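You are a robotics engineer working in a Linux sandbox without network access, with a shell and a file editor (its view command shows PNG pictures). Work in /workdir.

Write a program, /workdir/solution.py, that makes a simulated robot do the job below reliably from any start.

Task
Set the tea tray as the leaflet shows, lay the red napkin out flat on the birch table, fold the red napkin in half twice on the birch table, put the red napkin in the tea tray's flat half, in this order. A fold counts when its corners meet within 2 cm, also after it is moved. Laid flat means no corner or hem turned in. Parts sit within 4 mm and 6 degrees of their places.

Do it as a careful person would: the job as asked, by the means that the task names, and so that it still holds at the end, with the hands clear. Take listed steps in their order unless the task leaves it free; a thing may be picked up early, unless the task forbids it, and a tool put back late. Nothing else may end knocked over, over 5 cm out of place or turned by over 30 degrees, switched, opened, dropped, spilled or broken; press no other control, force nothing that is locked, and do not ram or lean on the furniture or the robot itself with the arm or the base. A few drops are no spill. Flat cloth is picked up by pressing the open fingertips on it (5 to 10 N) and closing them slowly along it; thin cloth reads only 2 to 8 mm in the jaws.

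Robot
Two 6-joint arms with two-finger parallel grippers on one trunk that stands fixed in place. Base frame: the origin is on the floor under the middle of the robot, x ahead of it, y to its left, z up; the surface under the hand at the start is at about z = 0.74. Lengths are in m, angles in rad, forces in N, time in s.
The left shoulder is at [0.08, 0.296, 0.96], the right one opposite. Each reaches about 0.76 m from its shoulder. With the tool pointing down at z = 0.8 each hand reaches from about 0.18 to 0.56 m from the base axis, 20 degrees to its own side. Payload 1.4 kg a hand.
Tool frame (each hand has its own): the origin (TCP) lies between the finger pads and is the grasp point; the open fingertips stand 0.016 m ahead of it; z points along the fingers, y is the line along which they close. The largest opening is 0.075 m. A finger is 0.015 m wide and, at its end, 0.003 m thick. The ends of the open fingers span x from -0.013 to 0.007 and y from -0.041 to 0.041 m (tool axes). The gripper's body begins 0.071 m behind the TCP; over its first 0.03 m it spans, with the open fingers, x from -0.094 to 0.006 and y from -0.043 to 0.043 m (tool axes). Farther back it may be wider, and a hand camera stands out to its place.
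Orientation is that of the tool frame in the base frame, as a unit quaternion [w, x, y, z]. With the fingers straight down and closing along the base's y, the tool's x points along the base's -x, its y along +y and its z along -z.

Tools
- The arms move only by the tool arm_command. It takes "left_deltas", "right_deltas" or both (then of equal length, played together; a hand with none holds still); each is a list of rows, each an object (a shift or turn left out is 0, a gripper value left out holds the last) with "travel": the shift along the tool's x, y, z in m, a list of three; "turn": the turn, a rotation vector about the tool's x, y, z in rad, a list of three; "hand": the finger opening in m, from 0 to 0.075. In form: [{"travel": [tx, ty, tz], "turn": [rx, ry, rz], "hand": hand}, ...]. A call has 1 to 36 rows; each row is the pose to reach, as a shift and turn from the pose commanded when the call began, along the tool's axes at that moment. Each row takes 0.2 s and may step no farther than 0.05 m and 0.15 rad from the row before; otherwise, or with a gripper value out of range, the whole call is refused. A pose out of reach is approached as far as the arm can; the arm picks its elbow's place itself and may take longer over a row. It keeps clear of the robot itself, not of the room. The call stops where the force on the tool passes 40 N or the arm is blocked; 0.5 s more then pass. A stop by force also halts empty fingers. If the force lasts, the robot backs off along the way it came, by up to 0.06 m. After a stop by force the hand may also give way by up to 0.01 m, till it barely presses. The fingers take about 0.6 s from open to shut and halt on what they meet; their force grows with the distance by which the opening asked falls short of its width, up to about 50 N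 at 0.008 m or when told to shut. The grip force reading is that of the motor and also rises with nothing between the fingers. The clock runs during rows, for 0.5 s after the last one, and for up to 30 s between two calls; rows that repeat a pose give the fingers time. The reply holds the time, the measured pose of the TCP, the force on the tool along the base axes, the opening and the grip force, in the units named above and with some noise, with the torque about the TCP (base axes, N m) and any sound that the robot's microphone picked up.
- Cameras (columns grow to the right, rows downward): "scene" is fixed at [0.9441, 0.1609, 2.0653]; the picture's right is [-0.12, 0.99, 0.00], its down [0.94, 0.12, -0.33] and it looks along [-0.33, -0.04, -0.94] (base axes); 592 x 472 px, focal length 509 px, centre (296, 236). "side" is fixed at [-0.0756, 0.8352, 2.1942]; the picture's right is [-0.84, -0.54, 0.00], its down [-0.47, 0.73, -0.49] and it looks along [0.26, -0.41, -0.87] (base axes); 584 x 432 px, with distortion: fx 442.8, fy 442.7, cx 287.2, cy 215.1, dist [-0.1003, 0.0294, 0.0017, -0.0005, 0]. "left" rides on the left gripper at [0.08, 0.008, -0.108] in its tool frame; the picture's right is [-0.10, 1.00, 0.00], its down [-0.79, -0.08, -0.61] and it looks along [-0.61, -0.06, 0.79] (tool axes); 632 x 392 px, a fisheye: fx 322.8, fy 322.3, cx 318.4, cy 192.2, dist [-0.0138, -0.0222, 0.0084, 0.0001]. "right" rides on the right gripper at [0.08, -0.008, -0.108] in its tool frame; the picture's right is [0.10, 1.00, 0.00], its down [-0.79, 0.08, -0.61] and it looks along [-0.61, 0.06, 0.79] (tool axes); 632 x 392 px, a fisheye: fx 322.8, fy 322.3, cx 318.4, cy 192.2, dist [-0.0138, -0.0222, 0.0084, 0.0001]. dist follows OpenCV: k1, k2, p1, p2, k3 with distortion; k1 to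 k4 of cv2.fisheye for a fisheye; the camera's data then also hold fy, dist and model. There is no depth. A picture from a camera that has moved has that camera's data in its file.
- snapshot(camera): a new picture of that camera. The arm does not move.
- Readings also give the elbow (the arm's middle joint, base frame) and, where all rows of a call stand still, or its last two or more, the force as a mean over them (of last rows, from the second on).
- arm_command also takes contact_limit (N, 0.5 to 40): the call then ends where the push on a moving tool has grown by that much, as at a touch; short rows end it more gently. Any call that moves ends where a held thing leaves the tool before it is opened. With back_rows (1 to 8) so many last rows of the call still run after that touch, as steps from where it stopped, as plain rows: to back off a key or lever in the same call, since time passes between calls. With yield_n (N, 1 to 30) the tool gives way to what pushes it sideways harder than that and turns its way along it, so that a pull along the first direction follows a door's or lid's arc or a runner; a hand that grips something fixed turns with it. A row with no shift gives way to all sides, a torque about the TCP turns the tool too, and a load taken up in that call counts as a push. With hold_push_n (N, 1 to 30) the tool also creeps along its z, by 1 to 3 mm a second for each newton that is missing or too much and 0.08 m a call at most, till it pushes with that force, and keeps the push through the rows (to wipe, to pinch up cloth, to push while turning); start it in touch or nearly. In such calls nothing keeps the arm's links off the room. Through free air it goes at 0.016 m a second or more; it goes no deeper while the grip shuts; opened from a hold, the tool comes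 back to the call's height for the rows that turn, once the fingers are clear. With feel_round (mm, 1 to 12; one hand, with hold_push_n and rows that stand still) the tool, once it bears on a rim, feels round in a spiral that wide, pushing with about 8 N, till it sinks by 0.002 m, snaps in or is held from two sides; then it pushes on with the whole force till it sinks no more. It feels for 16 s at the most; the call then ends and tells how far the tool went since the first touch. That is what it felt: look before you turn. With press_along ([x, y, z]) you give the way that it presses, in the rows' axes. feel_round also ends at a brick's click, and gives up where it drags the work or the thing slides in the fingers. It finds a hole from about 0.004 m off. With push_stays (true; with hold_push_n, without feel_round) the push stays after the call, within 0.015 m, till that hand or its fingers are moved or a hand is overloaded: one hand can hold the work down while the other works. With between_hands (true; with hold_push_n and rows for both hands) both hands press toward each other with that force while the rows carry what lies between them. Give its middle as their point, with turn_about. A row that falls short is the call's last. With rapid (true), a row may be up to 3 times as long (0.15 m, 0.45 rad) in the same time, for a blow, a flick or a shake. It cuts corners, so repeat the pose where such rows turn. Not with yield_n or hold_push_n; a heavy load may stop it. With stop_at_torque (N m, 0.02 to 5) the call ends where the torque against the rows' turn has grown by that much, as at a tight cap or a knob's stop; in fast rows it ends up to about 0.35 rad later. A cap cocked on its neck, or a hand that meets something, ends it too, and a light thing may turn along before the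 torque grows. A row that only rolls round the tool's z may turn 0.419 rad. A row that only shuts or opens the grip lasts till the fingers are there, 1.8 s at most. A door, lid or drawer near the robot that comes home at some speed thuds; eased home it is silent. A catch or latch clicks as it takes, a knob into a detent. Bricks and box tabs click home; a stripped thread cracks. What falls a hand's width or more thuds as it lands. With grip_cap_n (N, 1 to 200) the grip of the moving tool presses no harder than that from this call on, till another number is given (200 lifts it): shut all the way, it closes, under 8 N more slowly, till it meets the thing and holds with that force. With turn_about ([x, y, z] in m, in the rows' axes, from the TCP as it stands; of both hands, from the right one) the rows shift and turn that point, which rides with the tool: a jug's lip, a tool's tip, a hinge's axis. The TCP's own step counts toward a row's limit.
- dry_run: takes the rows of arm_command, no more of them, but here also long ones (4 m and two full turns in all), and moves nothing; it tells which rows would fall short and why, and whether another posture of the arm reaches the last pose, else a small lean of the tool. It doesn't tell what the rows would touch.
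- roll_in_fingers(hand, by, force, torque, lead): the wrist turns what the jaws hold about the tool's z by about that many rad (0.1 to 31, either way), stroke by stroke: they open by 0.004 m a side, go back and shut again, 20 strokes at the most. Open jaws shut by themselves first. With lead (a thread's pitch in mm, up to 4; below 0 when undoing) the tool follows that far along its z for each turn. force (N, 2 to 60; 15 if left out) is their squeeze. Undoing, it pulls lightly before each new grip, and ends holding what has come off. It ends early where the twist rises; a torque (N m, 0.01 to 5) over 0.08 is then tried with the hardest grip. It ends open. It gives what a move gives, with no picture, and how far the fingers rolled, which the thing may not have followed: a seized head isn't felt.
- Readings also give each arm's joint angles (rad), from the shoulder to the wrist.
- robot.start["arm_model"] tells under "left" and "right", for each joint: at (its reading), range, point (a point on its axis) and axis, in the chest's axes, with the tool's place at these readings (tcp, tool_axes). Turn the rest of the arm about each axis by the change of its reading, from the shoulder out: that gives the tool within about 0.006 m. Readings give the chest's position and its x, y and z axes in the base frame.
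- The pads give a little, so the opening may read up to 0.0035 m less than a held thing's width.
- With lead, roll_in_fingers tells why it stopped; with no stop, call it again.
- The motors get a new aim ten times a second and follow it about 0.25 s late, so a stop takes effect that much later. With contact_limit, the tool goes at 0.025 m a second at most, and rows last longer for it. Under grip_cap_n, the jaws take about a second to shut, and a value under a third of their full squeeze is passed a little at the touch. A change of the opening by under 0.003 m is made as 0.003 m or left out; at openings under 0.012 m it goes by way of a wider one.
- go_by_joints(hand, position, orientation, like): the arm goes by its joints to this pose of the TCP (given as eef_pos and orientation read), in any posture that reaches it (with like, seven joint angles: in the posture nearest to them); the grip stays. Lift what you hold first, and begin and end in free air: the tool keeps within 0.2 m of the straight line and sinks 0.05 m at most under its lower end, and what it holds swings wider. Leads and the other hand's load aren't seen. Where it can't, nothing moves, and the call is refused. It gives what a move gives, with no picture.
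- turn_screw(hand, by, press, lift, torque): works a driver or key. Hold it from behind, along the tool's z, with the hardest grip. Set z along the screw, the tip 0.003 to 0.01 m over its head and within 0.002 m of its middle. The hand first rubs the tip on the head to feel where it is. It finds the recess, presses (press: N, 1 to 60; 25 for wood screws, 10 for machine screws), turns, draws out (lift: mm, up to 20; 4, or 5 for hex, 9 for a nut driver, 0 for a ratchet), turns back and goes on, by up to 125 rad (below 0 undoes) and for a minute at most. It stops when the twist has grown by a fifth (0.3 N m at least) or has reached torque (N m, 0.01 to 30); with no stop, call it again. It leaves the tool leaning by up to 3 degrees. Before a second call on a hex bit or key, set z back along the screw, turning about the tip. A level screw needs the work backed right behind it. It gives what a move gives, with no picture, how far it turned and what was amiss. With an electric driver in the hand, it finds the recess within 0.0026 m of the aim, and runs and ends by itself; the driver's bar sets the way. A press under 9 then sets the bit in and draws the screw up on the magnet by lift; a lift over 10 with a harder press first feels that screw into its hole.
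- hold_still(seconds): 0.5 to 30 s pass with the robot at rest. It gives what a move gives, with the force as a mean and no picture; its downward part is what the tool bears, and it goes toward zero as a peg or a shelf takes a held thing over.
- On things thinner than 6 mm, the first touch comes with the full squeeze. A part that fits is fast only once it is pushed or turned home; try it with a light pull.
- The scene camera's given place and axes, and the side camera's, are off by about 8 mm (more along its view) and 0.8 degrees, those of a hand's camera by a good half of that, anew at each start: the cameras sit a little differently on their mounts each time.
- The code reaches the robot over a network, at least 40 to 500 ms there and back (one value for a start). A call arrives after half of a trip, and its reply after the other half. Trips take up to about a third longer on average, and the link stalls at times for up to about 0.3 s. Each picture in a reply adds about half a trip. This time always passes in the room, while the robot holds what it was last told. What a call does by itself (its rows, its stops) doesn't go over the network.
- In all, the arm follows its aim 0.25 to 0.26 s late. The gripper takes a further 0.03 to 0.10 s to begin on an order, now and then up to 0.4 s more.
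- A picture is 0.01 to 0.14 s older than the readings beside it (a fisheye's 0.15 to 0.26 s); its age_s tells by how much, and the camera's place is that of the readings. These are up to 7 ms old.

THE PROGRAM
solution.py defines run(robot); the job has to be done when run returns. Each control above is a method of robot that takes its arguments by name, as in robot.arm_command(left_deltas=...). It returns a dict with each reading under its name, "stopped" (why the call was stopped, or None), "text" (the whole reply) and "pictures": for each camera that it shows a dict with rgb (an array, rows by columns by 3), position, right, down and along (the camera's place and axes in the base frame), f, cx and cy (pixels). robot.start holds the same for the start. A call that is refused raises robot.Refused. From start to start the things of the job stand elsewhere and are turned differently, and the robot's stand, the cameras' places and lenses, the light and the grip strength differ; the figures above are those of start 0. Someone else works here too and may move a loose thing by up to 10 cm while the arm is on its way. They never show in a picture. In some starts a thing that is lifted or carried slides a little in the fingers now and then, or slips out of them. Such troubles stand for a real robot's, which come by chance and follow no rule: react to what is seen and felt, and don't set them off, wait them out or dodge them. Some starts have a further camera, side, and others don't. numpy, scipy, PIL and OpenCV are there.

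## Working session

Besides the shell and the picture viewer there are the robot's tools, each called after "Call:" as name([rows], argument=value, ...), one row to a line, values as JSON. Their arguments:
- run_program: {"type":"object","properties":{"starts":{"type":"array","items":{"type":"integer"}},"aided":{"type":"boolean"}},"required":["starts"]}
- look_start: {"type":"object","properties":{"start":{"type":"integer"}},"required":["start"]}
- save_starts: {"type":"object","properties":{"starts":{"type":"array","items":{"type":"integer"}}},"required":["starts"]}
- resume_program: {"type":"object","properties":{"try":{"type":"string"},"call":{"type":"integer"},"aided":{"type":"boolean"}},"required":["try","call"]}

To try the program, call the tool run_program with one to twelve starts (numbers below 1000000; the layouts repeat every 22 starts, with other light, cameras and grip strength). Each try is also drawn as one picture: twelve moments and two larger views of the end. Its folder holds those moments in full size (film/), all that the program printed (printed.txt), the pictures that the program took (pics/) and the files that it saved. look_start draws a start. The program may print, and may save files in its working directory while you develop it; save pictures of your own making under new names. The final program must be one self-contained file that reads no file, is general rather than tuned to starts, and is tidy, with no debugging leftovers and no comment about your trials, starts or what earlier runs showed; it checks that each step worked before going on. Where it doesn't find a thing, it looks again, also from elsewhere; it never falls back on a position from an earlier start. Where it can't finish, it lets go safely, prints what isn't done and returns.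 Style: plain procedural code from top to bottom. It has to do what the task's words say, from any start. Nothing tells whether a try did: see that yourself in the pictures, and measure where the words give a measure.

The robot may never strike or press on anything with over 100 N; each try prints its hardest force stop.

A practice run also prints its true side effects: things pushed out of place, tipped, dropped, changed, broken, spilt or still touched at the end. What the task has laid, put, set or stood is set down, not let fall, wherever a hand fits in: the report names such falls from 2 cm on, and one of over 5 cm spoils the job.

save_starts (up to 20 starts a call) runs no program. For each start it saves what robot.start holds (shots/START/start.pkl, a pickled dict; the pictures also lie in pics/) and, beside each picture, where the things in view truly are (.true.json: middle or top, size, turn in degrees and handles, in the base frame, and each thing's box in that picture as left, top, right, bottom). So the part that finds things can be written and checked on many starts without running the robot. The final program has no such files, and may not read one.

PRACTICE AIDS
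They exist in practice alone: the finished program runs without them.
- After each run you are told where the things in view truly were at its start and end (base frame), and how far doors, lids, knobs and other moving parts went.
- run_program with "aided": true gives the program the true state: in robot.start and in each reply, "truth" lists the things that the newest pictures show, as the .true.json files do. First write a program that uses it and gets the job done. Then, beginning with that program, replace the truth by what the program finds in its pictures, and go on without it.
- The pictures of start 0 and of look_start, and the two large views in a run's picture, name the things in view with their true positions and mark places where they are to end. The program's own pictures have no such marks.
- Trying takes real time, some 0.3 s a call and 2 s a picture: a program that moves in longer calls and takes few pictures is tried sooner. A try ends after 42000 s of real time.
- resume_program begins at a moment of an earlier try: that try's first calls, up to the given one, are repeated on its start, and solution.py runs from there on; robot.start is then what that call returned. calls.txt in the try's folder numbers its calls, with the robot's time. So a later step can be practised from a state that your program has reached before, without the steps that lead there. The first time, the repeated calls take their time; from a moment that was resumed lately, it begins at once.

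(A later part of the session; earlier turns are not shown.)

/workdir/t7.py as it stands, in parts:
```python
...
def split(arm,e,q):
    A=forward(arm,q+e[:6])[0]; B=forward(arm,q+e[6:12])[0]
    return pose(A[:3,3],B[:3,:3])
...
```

View /workdir/v/a.png

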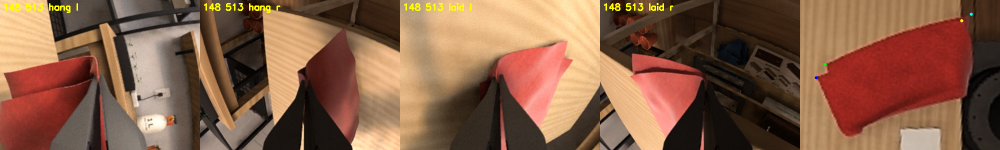

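```bash
cd /workdir && cat t128.py | head -30; time python3 t128.py 141,142,145,146,148 | cut -c1-200
```

```text
# fold 1: hand angles (tip-over, in-plane lean, twist) at pinch/hang/laid vs result
from dv import *
import sys,dv,re
for d in sum([sorted(glob.glob(f'runs/{r}*')) for r in sys.argv[1].split(',')],[]):
    run=d[5:]; S=[(int(l.split()[1]),l.split()[2],l) for l in open(d+'/dbg.txt') if l.startswith('SHOT')]
    for e in [c for c,t,l in S if t=='fold1']:
        s=''; h=[c for c,t,l in S if t=='hang' and c<e][-1]; la=[c for c,t,l in S if t=='laid' and c<e][-1]
        w=state(run,h); log=dv._L[run][0]; pin=[i for i in range(h) if log[i][1].get('grip_cap_n')==200][-1]; tips={}
        for c in (pin,h-1,la-1):
            w['reading']=log[c][2]; F={k:hand_pose(w,k) for k in HANDS}; al=unit(tip_of(F['left'])-tip_of(F['right'])); ac=np.cross(al,UP); tips[c]=np.mean([tip_of(f) for f in F.values()],0)
            for k in HANDS:
                z=F[k][:3,2]; y=F[k][:3,1]; y=y*np.sign(y@ac+y[2])
                s+=f' {np.arctan2(z@ac,-z[2])/DEG:3.0f}{np.arcsin(z@al)/DEG:4.0f}{np.arcsin(y@al)/DEG:4.0f}'[4*(c==pin):]+','
            s+='|'
        w=state(run,e); T={t['name']:t for t in log[e][2]['truth']}
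        p=apply(on_table(w['places']['table'])@inverse(on_table(np.r_[T['birch table']['top'][:2],0])),T['red napkin']['own_corners'])
        ac=np.r_[-w['trail'],0]; al=np.cross(UP,ac); o=np.argsort(-p@al)
        p0=np.array([t for t in log[pin][2]['truth'] if t['name']=='red napkin'][0]['own_corners'])
        for pair in (o[2:],o[:2]):
            a,b=sorted(pair,key=lambda i:p0[i,0]); g=p[b]-p[a]; s+=f" [{g@ac*1000:3.0f}{-g@al*1000:4.0f}{g[2]*1000:3.0f}]"
        ty=[[t for t in log[c][2]['truth'] if t['name']=='wooden tea tray'] for c in ([c for c,t,l in S if t=='flat' and c<e] or [0])[-1:]+[e]]
        ty=np.linalg.norm(np.subtract(ty[0][0]['centre'],ty[1][0]['centre']))*1000 if ty[0] and ty[1] else -1
        print(run[:3],run[9:],s,f'far{np.linalg.norm((tips[h-1]-tips[la-1])[:2])*1000:4.0f} top{(T["red napkin"]["top_z"]-.74)*1000:3.0f} tray{ty:3.0f}',np.round(table_coords(w,tips[la-1][:2]),2),round(bearing(w['trail'])/DEG))
    dv._L.clear()
141 396   -9  -1, -21   0,|  87  -3 -12,  35 -19   1,|  40 -12  -1,  35 -18  -1,| [  1   3  0] [  2  11  7] far 197 top  8 tray  0 [ 0.19 -0.29] -60
141 398   10  -7, -21   1,|  91  22 -24,  37  -7  -8,|  44  14  -5,  33 -14  -4,| [ 13   6  0] [  0  11  6] far 198 top 14 tray  0 [ 0.19 -0.25] -75
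141 399    1  -0,  10  -0,|  84  29 -13,  30  12  31,|  35  20  -1,  32  12  28,| [  5   5  0] [  4  16  6] far 199 top  9 tray  0 [ 0.22 -0.17] -60
141 400  -22   1, -11   1,|  88   0 -20,  35  -9   1,|  39 -10  -1,  36  -8  -1,| [  1   2  1] [  1   9  6] far 197 top  7 tray  2 [ 0.11 -0.11] -60
141 401  -11  -0, -21   0,|  89   8 -16,  37 -17  -1,|  35  -2   0,  35 -17  -1,| [  1   4  0] [ -4   2  3] far 238 top  5 tray  2 [ 0.09 -0.14] -60
141 402  -11   0, -11   1,|  82   9 -16,  35  -9   1,|  35  -2  -0,  36  -9  -2,| [  3  -3  1] [  2   6  6] far 199 top  7 tray  0 [ 0.13 -0.17] -60
141 403  -31  -0,   9   1,|  85  14 -11,  34  13   1,|  37  -0  17,  35  12   1,| [-12  -8  0] [  1  -6 -1] far 198 top 31 tray  0 [ 0.09 -0.14] -75
141 404  -11  -8, -21   0,|  91  13 -26,  36 -10  -4,|  43   4  -4,  32 -15  -3,| [  7  -3  1] [ -1   6  4] far 199 top 10 tray  0 [ 0.14 -0.11] -75
141 405   11  -0,  10  -0,|  90  29 -16,  31  11  16,|  36  20  -0,  33  11  15,| [  7   3  0] [ -4   8  8] far 199 top  9 tray  0 [ 0.22 -0.2 ] -60
141 406  -12   0, -21   2,|  -1  -9   1,   0 -16  -0,|  40  -0   1,  35 -18  -1,| [  8   2  1] [ -1   0  1] far  18 top  9 tray  0 [ 0.19 -0.26] -60
141 407  -22  -8, -11   0,|  81  18 -13,  35  -9   1,|  35   8   0,  35  -8  -1,| [ 23  28  0] [ -7  55  6] far 199 top 35 tray  0 [ 0.11 -0.14] -60
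142 408    1  -0,  -1   0,|  70  17 -10,  35   2  15,|  37   9  -0,  36   4  14,| [  8   4  1] [  3  10  3] far 196 top 11 tray  0 [ 0.18 -0.17] -60
142 408    1  -0,  -1   0,|  70  17 -10,  35   3  16,|  36   9  -1,  36   3  13,| [  1   4  1] [ -2   1  0] far 200 top  9 tray  0 [ 0.18 -0.17] -60
142 409  -10   0,  -1   0,|  87  19 -15,  35   2   2,|  36   9   0,  36   1  -1,| [  9   2  2] [  6  13  8] far 199 top 13 tray  0 [ 0.2  -0.17] -60
142 410  -22   0, -22   1,|  85  -2 -16,  38 -12  -5,|  35 -13  -0,  35 -17  -2,| [ -0   4  0] [  1   7  5] far 197 top  6 tray  0 [ 0.15 -0.26] -60
142 411    2  -1,  10  -0,|  84  28 -14,  32  12  16,|  36  20   0,  33  14  14,| [ 19   9  1] [ -2  14  1] far 200 top 18 tray  0 [ 0.22 -0.16] -60
142 412   11  -0,  -1   0,|  70  18 -11,  35   3   0,|  36   8   0,  36   4  -1,| [ -0  -1  0] [  4   6  3] far 199 top  5 tray  0 [ 0.18 -0.2 ] -60
142 413  -10   0, -21   1,|  82  -4 -11,  35 -19   0,|  40 -13  -2,  37 -17  -1,| [  1   6  5] [ -1  10  2] far 195 top  6 tray  0 [ 0.19 -0.3 ] -60
142 414    2  -0,  10   0,|  90  29 -16,  30  12  31,|  37  20  -1,  32  11  29,| [ -2  -2  2] [ -1   3  0] far 195 top  9 tray  0 [ 0.22 -0.17] -60
142 415  -22   0, -12   0,|  84   9 -14,  35 -10   1,|  36  -2   0,  36  -8  -0,| [-20  13  0] [-17  16  2] far 197 top 23 tray  0 [ 0.17 -0.26] -60
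142 415    0   0, -12   1,|  83   8 -15,  35  -8   1,|  36  -3   3,  36  -7  -1,| [ -1  -8  3] [  2  -5  2] far 237 top  6 tray  0 [ 0.18 -0.26] -60
142 416    2   0,  11  -0,|  84  29 -15,  35  14  -0,|  37  19   0,  35  16  -1,| [  4   3  0] [  1  10  2] far 197 top  9 tray  0 [ 0.2  -0.17] -60
142 417  -12  -0,  10  -0,|  90  33 -23,  34  14   1,|  36  18   2,  35  11   0,| [ 19   5  0] [  0  14  0] far 243 top 20 tray  0 [ 0.19 -0.13] -75
142 429  -22   0, -11   0,|  89   1 -21,  35 -11  -0,|  41  -9  -1,  36  -8   1,| [  3   2  0] [ -3   7  6] far 195 top  7 tray  5 [ 0.11 -0.12] -60
145 462   11  -1,  20  -1,|  84  30 -14,  24  19  32,|  35  20  -1,  26  20  28,| [  1  -0  1] [  2  10  9] far 198 top 10 tray  0 [ 0.22 -0.19] -60
145 463  -21  -0, -21   0,|  83 -12   2,  38 -13  -3,|  42 -23  15,  36 -18  -1,| [  3  -1  1] [  0   6  3] far 196 top 10 tray  0 [ 0.11 -0.18] -60
145 464  -10   0, -22   1,|  77  -5  -9,  35 -19   0,|  36 -14   1,  36 -17  -1,| [  0  16  0] [ -9  22  7] far 197 top 17 tray  0 [ 0.17 -0.29] -60
145 464  -11   0, -22   1,|  78  -5  -9,  35 -19   0,|  36 -14   1,  36 -17  -1,| [  1  -6  1] [ -4  -2  2] far 196 top  7 tray  0 [ 0.17 -0.3 ] -60
145 465    1  -1,  -0  -0,|  96  19 -21,  35   3  31,|  36   9  -1,  37   3  29,| [  2   3  0] [  3  11  7] far 200 top 11 tray  0 [ 0.2  -0.14] -60
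145 466  -32  -0, -11   1,|  69  -2   6,  35  -9   2,|  39 -11  15,  36  -8   0,| [  5   3  1] [  4  13  7] far 196 top  8 tray  0 [ 0.11 -0.15] -60
145 467  -21   0, -11   1,|  74  -3   5,  35  -9   1,|  38 -12  16,  36  -7  -1,| [  2   5  0] [ -2   8  3] far 199 top  5 tray  0 [ 0.11 -0.17] -60
145 468  -22  -0, -12   1,|  81  17 -13,  35  -9   1,|  37   8   1,  36  -8   0,| [-19   1  0] [ -1   3  0] far 195 top 16 tray  0 [ 0.13 -0.2 ] -60
145 468  -11  -1,  20  -0,|  90  35 -24,  33  23   2,|  36  19   1,  34  25  -3,| [  5   2  0] [ 13  17  1] far 239 top 20 tray  0 [ 0.17 -0.1 ] -75
145 468   -1   0,  21   1,|  77  33 -19,  33  23   1,|  35  20  -0,  36  22  -1,| [ -0   1  2] [  2   7  5] far 200 top  8 tray  0 [ 0.17 -0.13] -75
145 469  -32  -1,   9   0,|  86  13  -9,  34  12   2,|  35  -0  17,  36  12  -1,| [  5   2  2] [  5  13 15] far 199 top 16 tray  0 [ 0.09 -0.13] -75
145 470  -31  -0, -21   0,|  84 -21  -1,  27 -29 -14,|  35 -25  -2,  29 -28 -16,| [  2   2  1] [  1   6  4] far 193 top  6 tray  0 [ 0.12 -0.22] -45
145 471   -9  -0, -21   1,|  82  -3 -12,  35 -19   1,|  39 -12  -2,  36 -18  -2,| [  2   3  2] [  3  11  6] far 199 top  7 tray  0 [ 0.19 -0.29] -60
145 472  -21  -0, -12   1,|  84  27 -12,  35  -8   1,|  37  18   2,  36  -8   1,| [ -5  -3  1] [ -4  -2  1] far 195 top 22 tray  0 [ 0.21 -0.26] -60
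145 473  -33   0, -12   1,|  89   0 -20,  35 -10   1,|  37 -12   1,  36  -9   0,| [  4   3  0] [ -1  10  8] far 195 top 17 tray  4 [ 0.11 -0.11] -60
146 474   -9  -0, -10   0,|  88  10  -2,  35  -9   1,|  35  -2  14,  36  -8  -2,| [  5   3  0] [  3  10  3] far 200 top 10 tray  0 [ 0.17 -0.17] -60
146 476  -12   0, -11   1,|  83   9 -14,  35  -9   1,|  35  -2  -0,  36  -8  -1,| [ -0   1  1] [  1   9  4] far 197 top  6 tray  0 [ 0.17 -0.26] -60
146 477    1  -1,  11  -0,|  84  28 -14,  32  13  16,|  36  20   0,  33  14  14,| [  3   2  0] [ -2  12  1] far 198 top  9 tray  0 [ 0.22 -0.17] -60
146 478    1  -0,  -0   0,|  88  11  -5,  35   1  16,|  36  -1  14,  36   2  14,| [  2   0  1] [ -1   5  1] far 199 top  7 tray  0 [ 0.17 -0.17] -60
146 480    1  -1,  10  -0,|  90  29 -16,  30  12  31,|  36  19  -1,  32  12  28,| [ 19  -1 13] [  1  10  1] far 200 top 15 tray  0 [ 0.22 -0.17] -60
146 482   -9  -0,  10   0,|  84  28 -14,  35  13   1,|  36  19   1,  35  14  -0,| [ -1   2  1] [  4   7  1] far 200 top  5 tray  0 [ 0.2  -0.17] -60
146 483    2  -0,  10  -0,|  88  20  -6,  35  13   0,|  33  10  15,  35  13  -1,| [ 11   2  1] [  3  11  1] far 202 top 13 tray  0 [ 0.2  -0.19] -60
146 490   -9   0, -11   1,|  73  -2   3,  35  -8   1,|  38 -14  14,  37  -7  -1,| [  3   1  4] [  1   1  1] far 196 top  7 tray  0 [ 0.13 -0.21] -60
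146 492  -28   1, -21   1,|  90  13 -26,  34  -9  -5,|  44   2  -2,  32 -15  -2,| [ -3  -2  0] [ -1   4  4] far 197 top 28 tray 13 [ 0.14 -0.11] -75
148 495  -42  -0, -22   1,|  88 -13   0,  37 -16  -1,|  41 -23  16,  35 -18  -1,| [  8   6  0] [  4  12  5] far 239 top 13 tray  0 [ 0.09 -0.14] -60
148 497  -10  -0, -11   0,|  89   9  -2,  35  -9   2,|  35  -2  14,  36  -9  -1,| [  4   3  2] [  2   8  7] far 199 top  8 tray  0 [ 0.17 -0.17] -60
148 501   -9  -0, -20   0,|  82  -3 -11,  35 -19   1,|  37 -14   0,  36 -19  -0,| [ -1  -2  0] [ -2   3  2] far 194 top  7 tray  0 [ 0.19 -0.3 ] -60
148 503    1   0, -11   1,|  68   6 -10,  35  -8   0,|  37  -2   1,  37  -6  -0,| [ -2   3  1] [  2   5  3] far 192 top  4 tray  0 [ 0.17 -0.27] -60
148 505    1  -1,  -1  -0,|  87  10  -5,  34   2  15,|  36  -2  15,  36   4  14,| [  4   3  1] [ -2   2  0] far 200 top  8 tray  0 [ 0.17 -0.17] -60
148 507  -31   0, -11   1,|  64   5  -8,  35  -9   0,|  38  -2   1,  36  -7   1,| [  7   3  1] [  4   8  3] far 193 top 15 tray  0 [ 0.12 -0.18] -60
148 513  -32  -1,  -2  -0,|  86  14  -9,  35   1 -13,|  36  -1  16,  36   2 -15,| [ 21  24 -7] [  8  23 28] far 198 top 20 tray  0 [ 0.09 -0.14] -75
148 514  -32  -0, -21   1,|  84 -21  -1,  27 -28 -15,|  35 -27  -1,  28 -27 -17,| [  4   1  0] [ -4   6  4] far 196 top  7 tray  0 [ 0.11 -0.22] -45
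148 516   11  -1,  -1  -0,|  78  19   0,  35   3   0,|  33   8  15,  36   3  -2,| [  3   1  5] [ -3   4  1] far 199 top  6 tray  0 [ 0.22 -0.26] -60
real	0m9.322s
user	0m6.376s
sys	0m2.474s
```

```bash
cd /workdir; python3 t172.py 148_start514,148_start502 7 0.5; grep -n "  hem\|lying\|taut\|pinch" runs/148_start514/dbg.txt | tail -22 | cut -c1-220
```

```text
304:  lying True 128
325:  pinch {'l': (0.0019, array([ 0.8, -4. ,  2.2])), 'r': (0.0022, array([ 1.3, -2.3,  2.5]))}
326:  taut 3 [336. 315. 284.]
344:  pinch {'l': (0.0022, array([ 4.8, -3.6,  3.1]))}
364:  pinch {'r': (0.0019, array([ 3.9, -0.6,  0.8]))}
388:  hem 0.72 [[0.08, -0.41], [0.38, -0.37]] -inf None
389:  hem 0.19 [[0.17, -0.13], [0.08, -0.41]] -inf None
390:  hem 0.13 [[0.38, -0.37], [0.32, -0.13]] -inf None
408:  hem 0.82 [[0.37, -0.36], [0.24, -0.09]] 0.11 {'r': [(-244, 10), (-75, 20)], 'l': [(-44, 30), (59, 15)]}
409:  hem 0.65 [[0.07, -0.43], [0.37, -0.36]] -inf None
410:  hem 0.1 [[0.1, -0.12], [0.07, -0.43]] 0.82 {'l': [(-106, 30), (-90, 30)], 'r': [(-258, 0), (90, 0)]}
411:  hem 0.05 [[0.05, -0.16], [0.07, -0.43]] 0.99 {'l': [(-62, 10), (-90, 10)], 'r': [(-258, 0), (90, 0)]}
421:  pinch {'r': (0.0022, array([ 2.3, -0.9,  2.5])), 'l': (0.0016, array([ 1.7, -3. ,  2.6]))}
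422:  taut 1 [238. 222. 234.]
424:  lying True 22
456:  hem 0.37 [[0.38, -0.35], [0.28, -0.13]] -0.38 {'r': [(-249, 10), (-90, 18)], 'l': [(-89, 40), (58, 9)]}
457:  hem 0.23 [[0.17, -0.44], [0.38, -0.35]] -inf None
458:  hem 0.1 [[0.14, -0.42], [0.38, -0.35]] -inf None
459:  hem 0.06 [[0.16, -0.14], [0.17, -0.44]] 0.62 {'l': [(-75, 30), (-75, 30)], 'r': [(-254, 0), (90, 0)]}
469:  pinch {'r': (0.0016, array([1.7, 0.5, 2.8])), 'l': (0.0022, array([ 3. , -2.3,  2.1]))}
470:  taut 6 [340. 331. 240.]
472:  lying True 6
```

View /workdir/v/a.png

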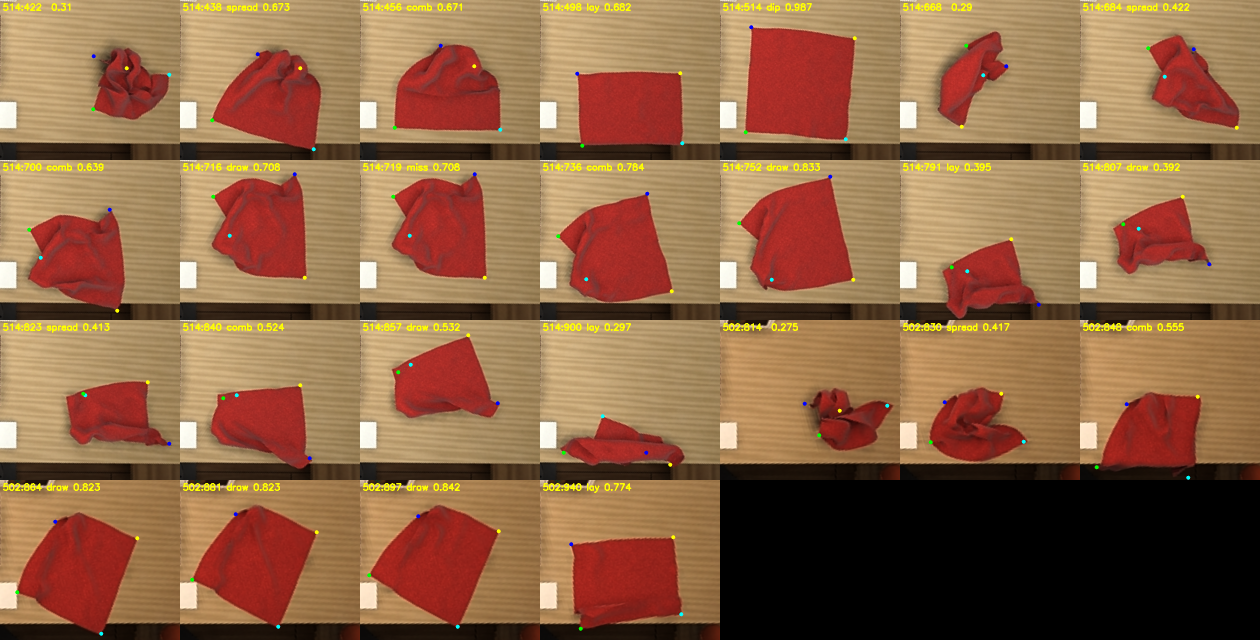

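```bash
cd /workdir && cat t177.py | head -30; python3 t177.py | cut -c1-150 | awk 'NR<=400' > /tmp/lays.txt; wc -l /tmp/lays.txt; head -3 /tmp/lays.txt; sed -n '/^def corner_marks/,/^def see_napkin/p' src/e_cloth.py
```

```text
# lays before the first fold: chosen hem, readings, outcome
import glob,re,sys
R=[]
for d in sorted(glob.glob('runs/11[4-6]*')+glob.glob('runs/123*')+glob.glob('runs/1[4-9]*')):
    try: L=list(open(d+'/dbg.txt'))
    except: continue
    H=[];p=None;a0=0;n=0
    for i,l in enumerate(L):
        if l.startswith('FOLD1'): break
        if l.startswith('  hem'):
            m=re.match(r"  hem (\S+) (\[\[.*?\]\]) (\S+)",l); H.append((float(m[3])+4*float(m[1]) if float(m[3])>-1.2 else -9,float(m[1]),float(m[3]),eval(m[2])))
        if l.startswith('  pinch'): p=re.findall(r"\((0\.\d+)",l)
        if l.startswith('  lying'): ly=l.split()[1:]
        if l.startswith('FLAT'):
            a=float(l.split()[2])
            if "'lay'" in l and H and a0>.5:
                h=max(H); nx=[x for x in L[i+1:] if x.startswith('FLAT')][:1]; near=max(h[3][0][0],h[3][1][0])<.17
                o=[x for x in H if max(x[3][0][0],x[3][1][0])<.17]
                R.append((near,float(nx[0].split()[2]) if nx else 0,d[5:8],d[14:],'L%d'%(int(d[14:])%22),n,a0,h[1:3],'alt',max(o)[1:3] if o and not near else '',p,a)); n+=1
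            H=[];a0=a
for r in sorted(R):
    if not r[0] or r[1]<.94: print(*r)
print(sum(r[0] for r in R),'near,',sum(r[0] and r[1]>=.94 for r in R),'good; thick good:',[r[10] for r in R if r[1]>=.94 and max(map(float,r[10]))>.004])
27 /tmp/lays.txt
False 0.235 144 461 L21 1 0.581 (0.44, 0.48) alt (0.11, 0.98) ['0.0078', '0.0019'] 0.227
False 0.42 146 490 L6 0 0.77 (0.82, 0.06) alt (0.55, 1.0) ['0.0024', '0.0022'] 0.415
False 0.581 144 461 L21 0 0.917 (0.74, 0.18) alt (0.51, 1.0) ['0.0021', '0.0019'] 0.567
def corner_marks(outline):
    """How much each point of an outline looks like a corner of the napkin (0 to 1), and the way inward from it."""
    marks = 1
    for reach, angle, leeway in ((7, 100, 30), (14, 95, 28), (24, 92, 30)):
        ahead, behind = (unit(np.roll(outline, by, 0) - outline) for by in (-reach, reach))
        inside = (bearing(behind) - bearing(ahead)) % (2 * np.pi)
        marks = marks / (1 + ((inside / DEG - angle) / leeway) ** 2)
    return marks, bearing(ahead) + inside / 2


def likely_corners(outline):
    """The indices of an outline's most corner-like points."""
    marks = corner_marks(outline)[0]
    return np.flatnonzero((marks >= np.max([np.roll(marks, by) for by in range(-12, 13)], 0)) & (marks > 0.02))


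def likely_hems(outline):
    """Pairs of likely corners with a whole hem between them, anticlockwise, as (mark, first, second); the best first."""
    marks, hems = corner_marks(outline)[0], []
    for first in likely_corners(outline):
        for second in likely_corners(outline):
            hem = np.roll(outline, -first, 0)[:(second - first) % len(outline) + 1]
            length, span = len(hem) * CELL, np.linalg.norm(hem[-1] - hem[0])
            if 0.55 * SIDE < length < 1.15 * SIDE:
                notches = np.maximum(-wrapped(np.diff(bearing(np.diff(hem[::8], axis=0)))), 0).sum()
                doubt = ((length - 0.97 * SIDE) / 0.08) ** 2 + ((length - span) / 0.1) ** 2 + (notches / 0.7) ** 2
                doubt += 4 * (length < SIDE - 0.025 and area_of(outline) > 0.66 * SIDE ** 2)
                hems.append((np.sqrt(marks[first] * marks[second]) / (1 + doubt), first, second))
    return sorted(hems, reverse=True)


def turned(points, angle):
    return np.asarray(points) @ rot(angle * UP)[:2, :2].T


def sides_of(corners):
    return np.roll(corners, -1, 0) - corners


def beyond(corners, points):
    """How far points lie outside a polygon whose corners run anticlockwise (below 0: inside)."""
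    return cross(points[:, None] - corners, unit(sides_of(corners))).max(1)


def four_corners(outline):
    """The corners of the four straight sides that fit an outline best, anticlockwise."""
    corners = cv2.boxPoints(cv2.minAreaRect(np.float32(outline))).astype(float)
    corners = corners[::int(np.sign(area_of(corners)))]

    def misfit(x):
        return np.r_[beyond(x.reshape(4, 2), outline), 0.1 * (x - corners.ravel())]

    return least_squares(misfit, corners.ravel(), loss="cauchy", f_scale=0.002).x.reshape(4, 2)


def tips_of(outline):
    """The indices of a four-cornered outline's corners, anticlockwise."""
    corners = four_corners(outline)
    ways = unit(sides_of(corners))
    return (outline @ (np.roll(ways, 1, 0) - ways).T).argmax(0)


def side_middles(outline):
    """The middles of a four-cornered outline's sides, anticlockwise."""
    tips = outline[tips_of(outline)]
    return outline[cdist(tips + sides_of(tips) / 2, outline).argmin(1)]


def hems_of(outline):
    """A napkin's outline as edges to look for in pictures."""
    along = np.c_[unit(np.roll(outline, -2, 0) - np.roll(outline, 2, 0)), 0 * outline[:, 0]]
    return outline_of(np.c_[outline, 0 * outline[:, 0] + TABLE_Z + 0.002], along, np.cross(along, UP), (0, 0.7, 0.3))[::3]


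def shows_napkin(red):
    """Whether a map holds a red patch that is large enough to be the napkin."""
    areas = cv2.connectedComponentsWithStats(np.uint8(red > 0))[2][1:, cv2.CC_STAT_AREA]
    return areas.max(initial=0) * CELL ** 2 > 0.08 * SIDE ** 2


def see_napkin(w):
```

```bash
cd /workdir && cat /tmp/lays.txt; cat > t183.py <<'E'
# all lays (also after resets) by kind of hem
import glob,re,sys
R=[]
for d in sorted(glob.glob('runs/11[4-6]*')+glob.glob('runs/123*')+glob.glob('runs/1[4-9]*')):
    try: L=list(open(d+'/dbg.txt'))
    except: continue
    H=[];a0=0;reset=0;cap=.55 if int(d[5:8])>146 else 9
    for i,l in enumerate(L):
        if l.startswith('FOLD1'): reset=1
        if l.startswith('  hem'):
            m=re.match(r"  hem (\S+) (\[\[.*?\]\]) (\S+)",l); H.append((float(m[3])+4*min(cap,float(m[1])) if float(m[3])>-1.2 else -9,float(m[1]),float(m[3]),eval(m[2])))
        if l.startswith('FLAT'):
            a=float(l.split()[2])
            kind=lambda h:'near' if max(h[3][0][0],h[3][1][0])<.19 and h[3][0][1]>h[3][1][1] else 'far' if h[3][1][1]-h[3][0][1]>abs(h[3][1][0]-h[3][0][0]) else 'nearish' if h[3][0][1]-h[3][1][1]>abs(h[3][1][0]-h[3][0][0]) else 'right' if h[3][1][0]>h[3][0][0] else 'left'
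            if "'lay'" in l and H and reset:
                h=max(H); nx=[x for x in L[i+1:] if x.startswith('FLAT')][:1]
                R.append((kind(h),h[1],d[5:8],d[14:],a0,'->',a,float(nx[0].split()[2]) if nx else 0,[(kind(x),x[1],x[2]) for x in H if x is not h and x[1]>h[1]]))
            H=[];a0=a
for r in sorted(R): print(*r)
E
python3 t183.py | cut -c1-170
```

```text
False 0.235 144 461 L21 1 0.581 (0.44, 0.48) alt (0.11, 0.98) ['0.0078', '0.0019'] 0.227
False 0.42 146 490 L6 0 0.77 (0.82, 0.06) alt (0.55, 1.0) ['0.0024', '0.0022'] 0.415
False 0.581 144 461 L21 0 0.917 (0.74, 0.18) alt (0.51, 1.0) ['0.0021', '0.0019'] 0.567
False 0.839 144 441 L1 0 0.698 (0.05, 0.38) alt  ['0.0019', '0.0024'] 0.625
False 0.914 115 314 L6 0 0.621 (0.74, 0.81) alt  ['0.002', '0.002'] 0.828
False 0.961 141 397 L1 0 0.707 (0.79, 0.51) alt (0.08, 0.82) ['0.0019', '0.0021'] 0.663
False 0.973 114 292 L6 0 0.608 (0.78, 0.81) alt  ['0.0022', '0.002'] 0.689
False 0.98 144 459 L19 0 0.649 (0.48, 0.94) alt  ['0.002', '0.002'] 0.664
False 1.001 142 415 L19 0 0.662 (0.79, 0.85) alt  ['0.0019', '0.0022'] 0.735
False 1.004 123 348 L18 0 0.726 (0.51, 0.41) alt (0.19, 0.91) ['0.0021', '0.0021'] 0.661
False 1.006 145 468 L6 0 0.866 (0.56, 0.71) alt (0.12, 0.99) ['0.0024', '0.0021'] 0.699
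False 1.022 142 414 L18 0 0.778 (0.55, -0.62) alt  ['0.0019', '0.002'] 0.626
True 0 148 502 L18 0 0.842 (0.45, 0.89) alt  ['0.0018', '0.002'] 0.774
True 0.342 146 475 L13 0 0.876 (0.55, 1.0) alt  ['0.0019', '0.007'] 0.345
True 0.668 146 490 L6 1 0.641 (0.14, 1.0) alt  ['0.0016', '0.0022'] 0.677
True 0.734 123 350 L20 0 0.844 (0.55, 1.0) alt  ['0.0019', '0.0019'] 0.745
True 0.828 148 503 L19 0 0.559 (0.85, 1.0) alt  ['0.0021', '0.0018'] 0.686
True 0.831 142 413 L17 0 0.738 (0.22, 0.84) alt  ['0.002', '0.002'] 0.722
True 0.859 116 336 L6 0 0.819 (0.6, 1.0) alt  ['0.002', '0.0018'] 0.778
True 0.866 148 513 L7 0 0.744 (0.12, 0.61) alt  ['0.0019', '0.0021'] 0.567
True 0.87 146 483 L21 0 0.857 (0.61, 1.0) alt  ['0.0019', '0.0022'] 0.781
True 0.89 148 507 L1 0 0.763 (0.14, 0.68) alt  ['0.0024', '0.002'] 0.653
True 0.906 146 481 L19 0 0.629 (0.51, 1.0) alt  ['0.002', '0.002'] 0.807
True 0.909 114 288 L2 0 0.813 (0.8, 0.92) alt  ['0.0014', '0.0017'] 0.685
True 0.91 146 479 L17 0 0.741 (0.41, 0.84) alt  ['0.002', '0.002'] 0.714
True 0.935 123 347 L17 0 0.841 (0.07, 0.84) alt  ['0.0019', '0.0022'] 0.737
93 near, 79 good; thick good: [['0.008', '0.002'], ['0.0021', '0.0084']]
far 0.12 115 329 0.311 -> 0.364 0.691 []
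far 0.19 146 483 0.273 -> 0.499 0 []
far 0.24 144 440 0.293 -> 0.216 0.355 []
far 0.25 142 416 0.309 -> 0.398 0.451 []
far 0.27 115 308 0.265 -> 0.233 0.249 []
far 0.29 141 403 0.319 -> 0.225 0.232 [('near', 0.32, -inf)]
far 0.32 115 322 0.273 -> 0.244 0.318 []
far 0.32 144 460 0.336 -> 0.416 0.559 []
far 0.33 116 339 0.472 -> 0.604 0.964 []
far 0.37 148 514 0.532 -> 0.297 0 []
far 0.38 115 318 0.573 -> 0.393 0.461 []
far 0.43 145 470 0.77 -> 0.304 0.304 [('right', 0.67, -inf)]
far 0.47 115 308 0.517 -> 0.254 0.263 []
far 0.51 123 359 0.371 -> 0.578 0.501 []
far 0.58 115 318 0.774 -> 0.412 0.679 [('right', 0.67, -inf)]
far 0.58 144 460 0.82 -> 0.502 0.596 []
far 0.6 115 308 0.94 -> 0.507 0.517 []
far 0.62 144 460 0.604 -> 0.229 0.212 []
far 0.68 115 318 0.908 -> 0.49 0.753 []
far 0.72 115 308 0.548 -> 0.398 0.401 []
far 0.82 148 514 0.833 -> 0.395 0.392 []
left 0.08 115 329 0.234 -> 0.281 0.287 [('left', 0.19, -0.26), ('left', 0.11, -0.72)]
left 0.1 141 403 0.408 -> 0.229 0 [('far', 0.27, -inf), ('near', 0.15, -inf)]
left 0.12 142 416 0.451 -> 0.307 0.299 [('right', 0.3, -inf)]
left 0.2 115 310 0.421 -> 0.28 0.27 []
left 0.33 115 329 0.272 -> 0.236 0.234 []
left 0.38 115 310 0.339 -> 0.246 0.271 []
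left 0.46 123 359 0.48 -> 0.359 0.381 []
left 0.75 123 346 0.541 -> 0.446 0.436 []
left 0.77 144 460 0.778 -> 0.453 0.783 []
near 0.03 145 472 0.261 -> 0.228 0.233 [('right', 0.04, -0.92), ('right', 0.04, -0.12)]
near 0.04 144 460 0.219 -> 0.241 0.244 [('near', 0.07, -inf), ('far', 0.05, 0.27)]
near 0.05 144 460 0.559 -> 0.771 0.987 [('right', 0.18, -inf), ('right', 0.13, -inf)]
near 0.06 115 321 0.297 -> 0.234 0.339 []
near 0.07 115 314 0.432 -> 0.358 0.538 [('right', 0.71, -inf)]
near 0.07 142 415 0.408 -> 0.366 0.363 []
near 0.08 115 312 0.45 -> 0.359 0.69 [('right', 0.23, -inf), ('far', 0.11, 0.5)]
near 0.09 115 310 0.285 -> 0.206 0.207 [('right', 0.33, -0.5), ('left', 0.1, -inf)]
near 0.09 115 323 0.274 -> 0.339 0.352 [('far', 0.43, -inf), ('far', 0.16, -inf)]
near 0.1 115 322 0.55 -> 0.547 0.741 []
near 0.11 115 312 0.326 -> 0.426 0.471 [('near', 0.2, -inf), ('far', 0.19, -inf)]
near 0.11 115 318 0.461 -> 0.584 0.877 [('far', 0.2, 0.26), ('left', 0.19, -0.18), ('far', 0.17, 0.26)]
near 0.12 145 472 0.222 -> 0.214 0.264 []
near 0.13 142 408 0.515 -> 0.524 0.564 [('right', 0.74, -inf), ('left', 0.14, -0.5)]
near 0.15 115 322 0.748 -> 0.574 0.867 []
near 0.15 144 460 0.844 -> 0.717 0.82 [('right', 0.49, -inf), ('far', 0.29, 0.36)]
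near 0.16 145 468 0.384 -> 0.517 0.805 []
near 0.17 123 346 0.436 -> 0.462 0.497 [('right', 0.35, -0.01)]
near 0.17 144 440 0.703 -> 0.536 0.752 [('right', 0.35, -inf), ('far', 0.27, 0.14)]
near 0.17 144 460 0.698 -> 0.471 0.793 [('far', 0.26, -inf), ('left', 0.22, -inf)]
near 0.18 115 308 0.306 -> 0.464 0.548 []
near 0.2 115 323 0.321 -> 0.232 0.249 []
near 0.2 115 323 0.416 -> 0.321 0.312 [('far', 0.27, 0.57)]
near 0.2 144 440 0.763 -> 0.611 0.793 [('right', 0.26, -inf), ('left', 0.25, -1.4), ('far', 0.23, -0.03)]
near 0.2 145 472 0.553 -> 0.444 0.515 [('right', 0.24, -0.64)]
near 0.21 123 346 0.656 -> 0.493 0.628 [('right', 0.51, -1.13)]
near 0.21 144 440 0.486 -> 0.534 0.693 []
near 0.21 145 472 0.515 -> 0.337 0.331 [('right', 0.35, -0.22)]
near 0.22 115 321 0.389 -> 0.701 0.935 []
near 0.23 115 323 0.369 -> 0.328 0.411 [('right', 0.32, -inf)]
near 0.25 123 346 0.628 -> 0.509 0.572 [('right', 0.64, -2.25)]
near 0.26 115 311 0.619 -> 0.707 0.794 [('right', 0.29, -inf)]
near 0.28 115 329 0.429 -> 0.482 0.65 [('left', 0.3, 0.27)]
near 0.31 115 312 0.471 -> 0.556 0.935 [('far', 0.39, -inf)]
near 0.32 115 316 0.365 -> 0.298 0.333 []
near 0.32 144 440 0.793 -> 0.515 0.785 [('left', 0.61, -1.08), ('right', 0.49, -inf), ('far', 0.33, 0.2)]
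near 0.33 123 346 0.287 -> 0.443 0.454 []
near 0.34 115 329 0.65 -> 0.654 0.818 []
near 0.36 115 314 0.667 -> 0.683 0.863 [('right', 0.45, 0.29), ('left', 0.4, 0.32)]
near 0.37 144 440 0.692 -> 0.521 0.703 [('right', 0.55, -0.0)]
near 0.41 115 311 0.763 -> 0.602 0.748 []
near 0.43 145 464 0.443 -> 0.717 0.982 []
near 0.43 145 468 0.848 -> 0.729 0.997 [('far', 0.71, -inf)]
near 0.44 115 321 0.962 -> 0.694 0 [('right', 0.59, -inf)]
near 0.45 142 408 1.002 -> 0.779 1.006 [('left', 0.55, -0.72)]
near 0.47 115 311 0.794 -> 0.564 0.683 [('left', 0.71, -inf)]
near 0.49 115 323 0.408 -> 0.735 1.012 []
near 0.5 115 321 0.935 -> 0.705 0.961 []
near 0.5 115 321 0.994 -> 0.738 1.003 [('right', 0.6, -0.32)]
near 0.53 115 311 0.683 -> 0.587 0.798 []
near 0.55 115 311 0.798 -> 0.649 0.763 [('left', 0.71, -0.6)]
near 0.55 115 321 0.961 -> 0.689 0.999 []
near 0.57 123 359 0.868 -> 0.691 0.971 []
near 0.57 123 359 0.98 -> 0.67 0.993 []
near 0.57 145 468 0.98 -> 0.694 1.007 []
near 0.58 115 321 1.003 -> 0.716 0.962 []
near 0.59 123 359 0.818 -> 0.643 0.883 []
near 0.63 144 460 0.724 -> 0.751 0.971 []
near 0.64 115 321 1.003 -> 0.694 1.003 []
near 0.64 144 460 0.686 -> 0.604 0.844 []
near 0.65 115 321 0.993 -> 0.726 1.001 []
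near 0.65 123 359 0.981 -> 0.645 0.966 []
near 0.74 115 314 0.919 -> 0.693 0.955 [('right', 0.8, -inf)]
nearish 0.04 145 472 0.521 -> 0.406 0.553 [('far', 0.08, 0.13), ('left', 0.08, -2.84)]
nearish 0.45 145 468 0.51 -> 0.624 0.93 []
right 0.09 142 408 0.564 -> 0.56 0.935 [('far', 0.28, -inf), ('left', 0.1, -0.84)]
right 0.34 123 346 0.497 -> 0.508 0.657 []
right 0.44 123 346 0.572 -> 0.603 0 []
right 0.45 142 415 0.488 -> 0.711 1.003 []
right 0.46 115 314 0.854 -> 0.623 0.936 [('far', 0.59, -inf)]
right 0.55 115 318 0.746 -> 0.514 0.76 []
right 0.68 115 329 0.812 -> 0.706 1.007 []
```

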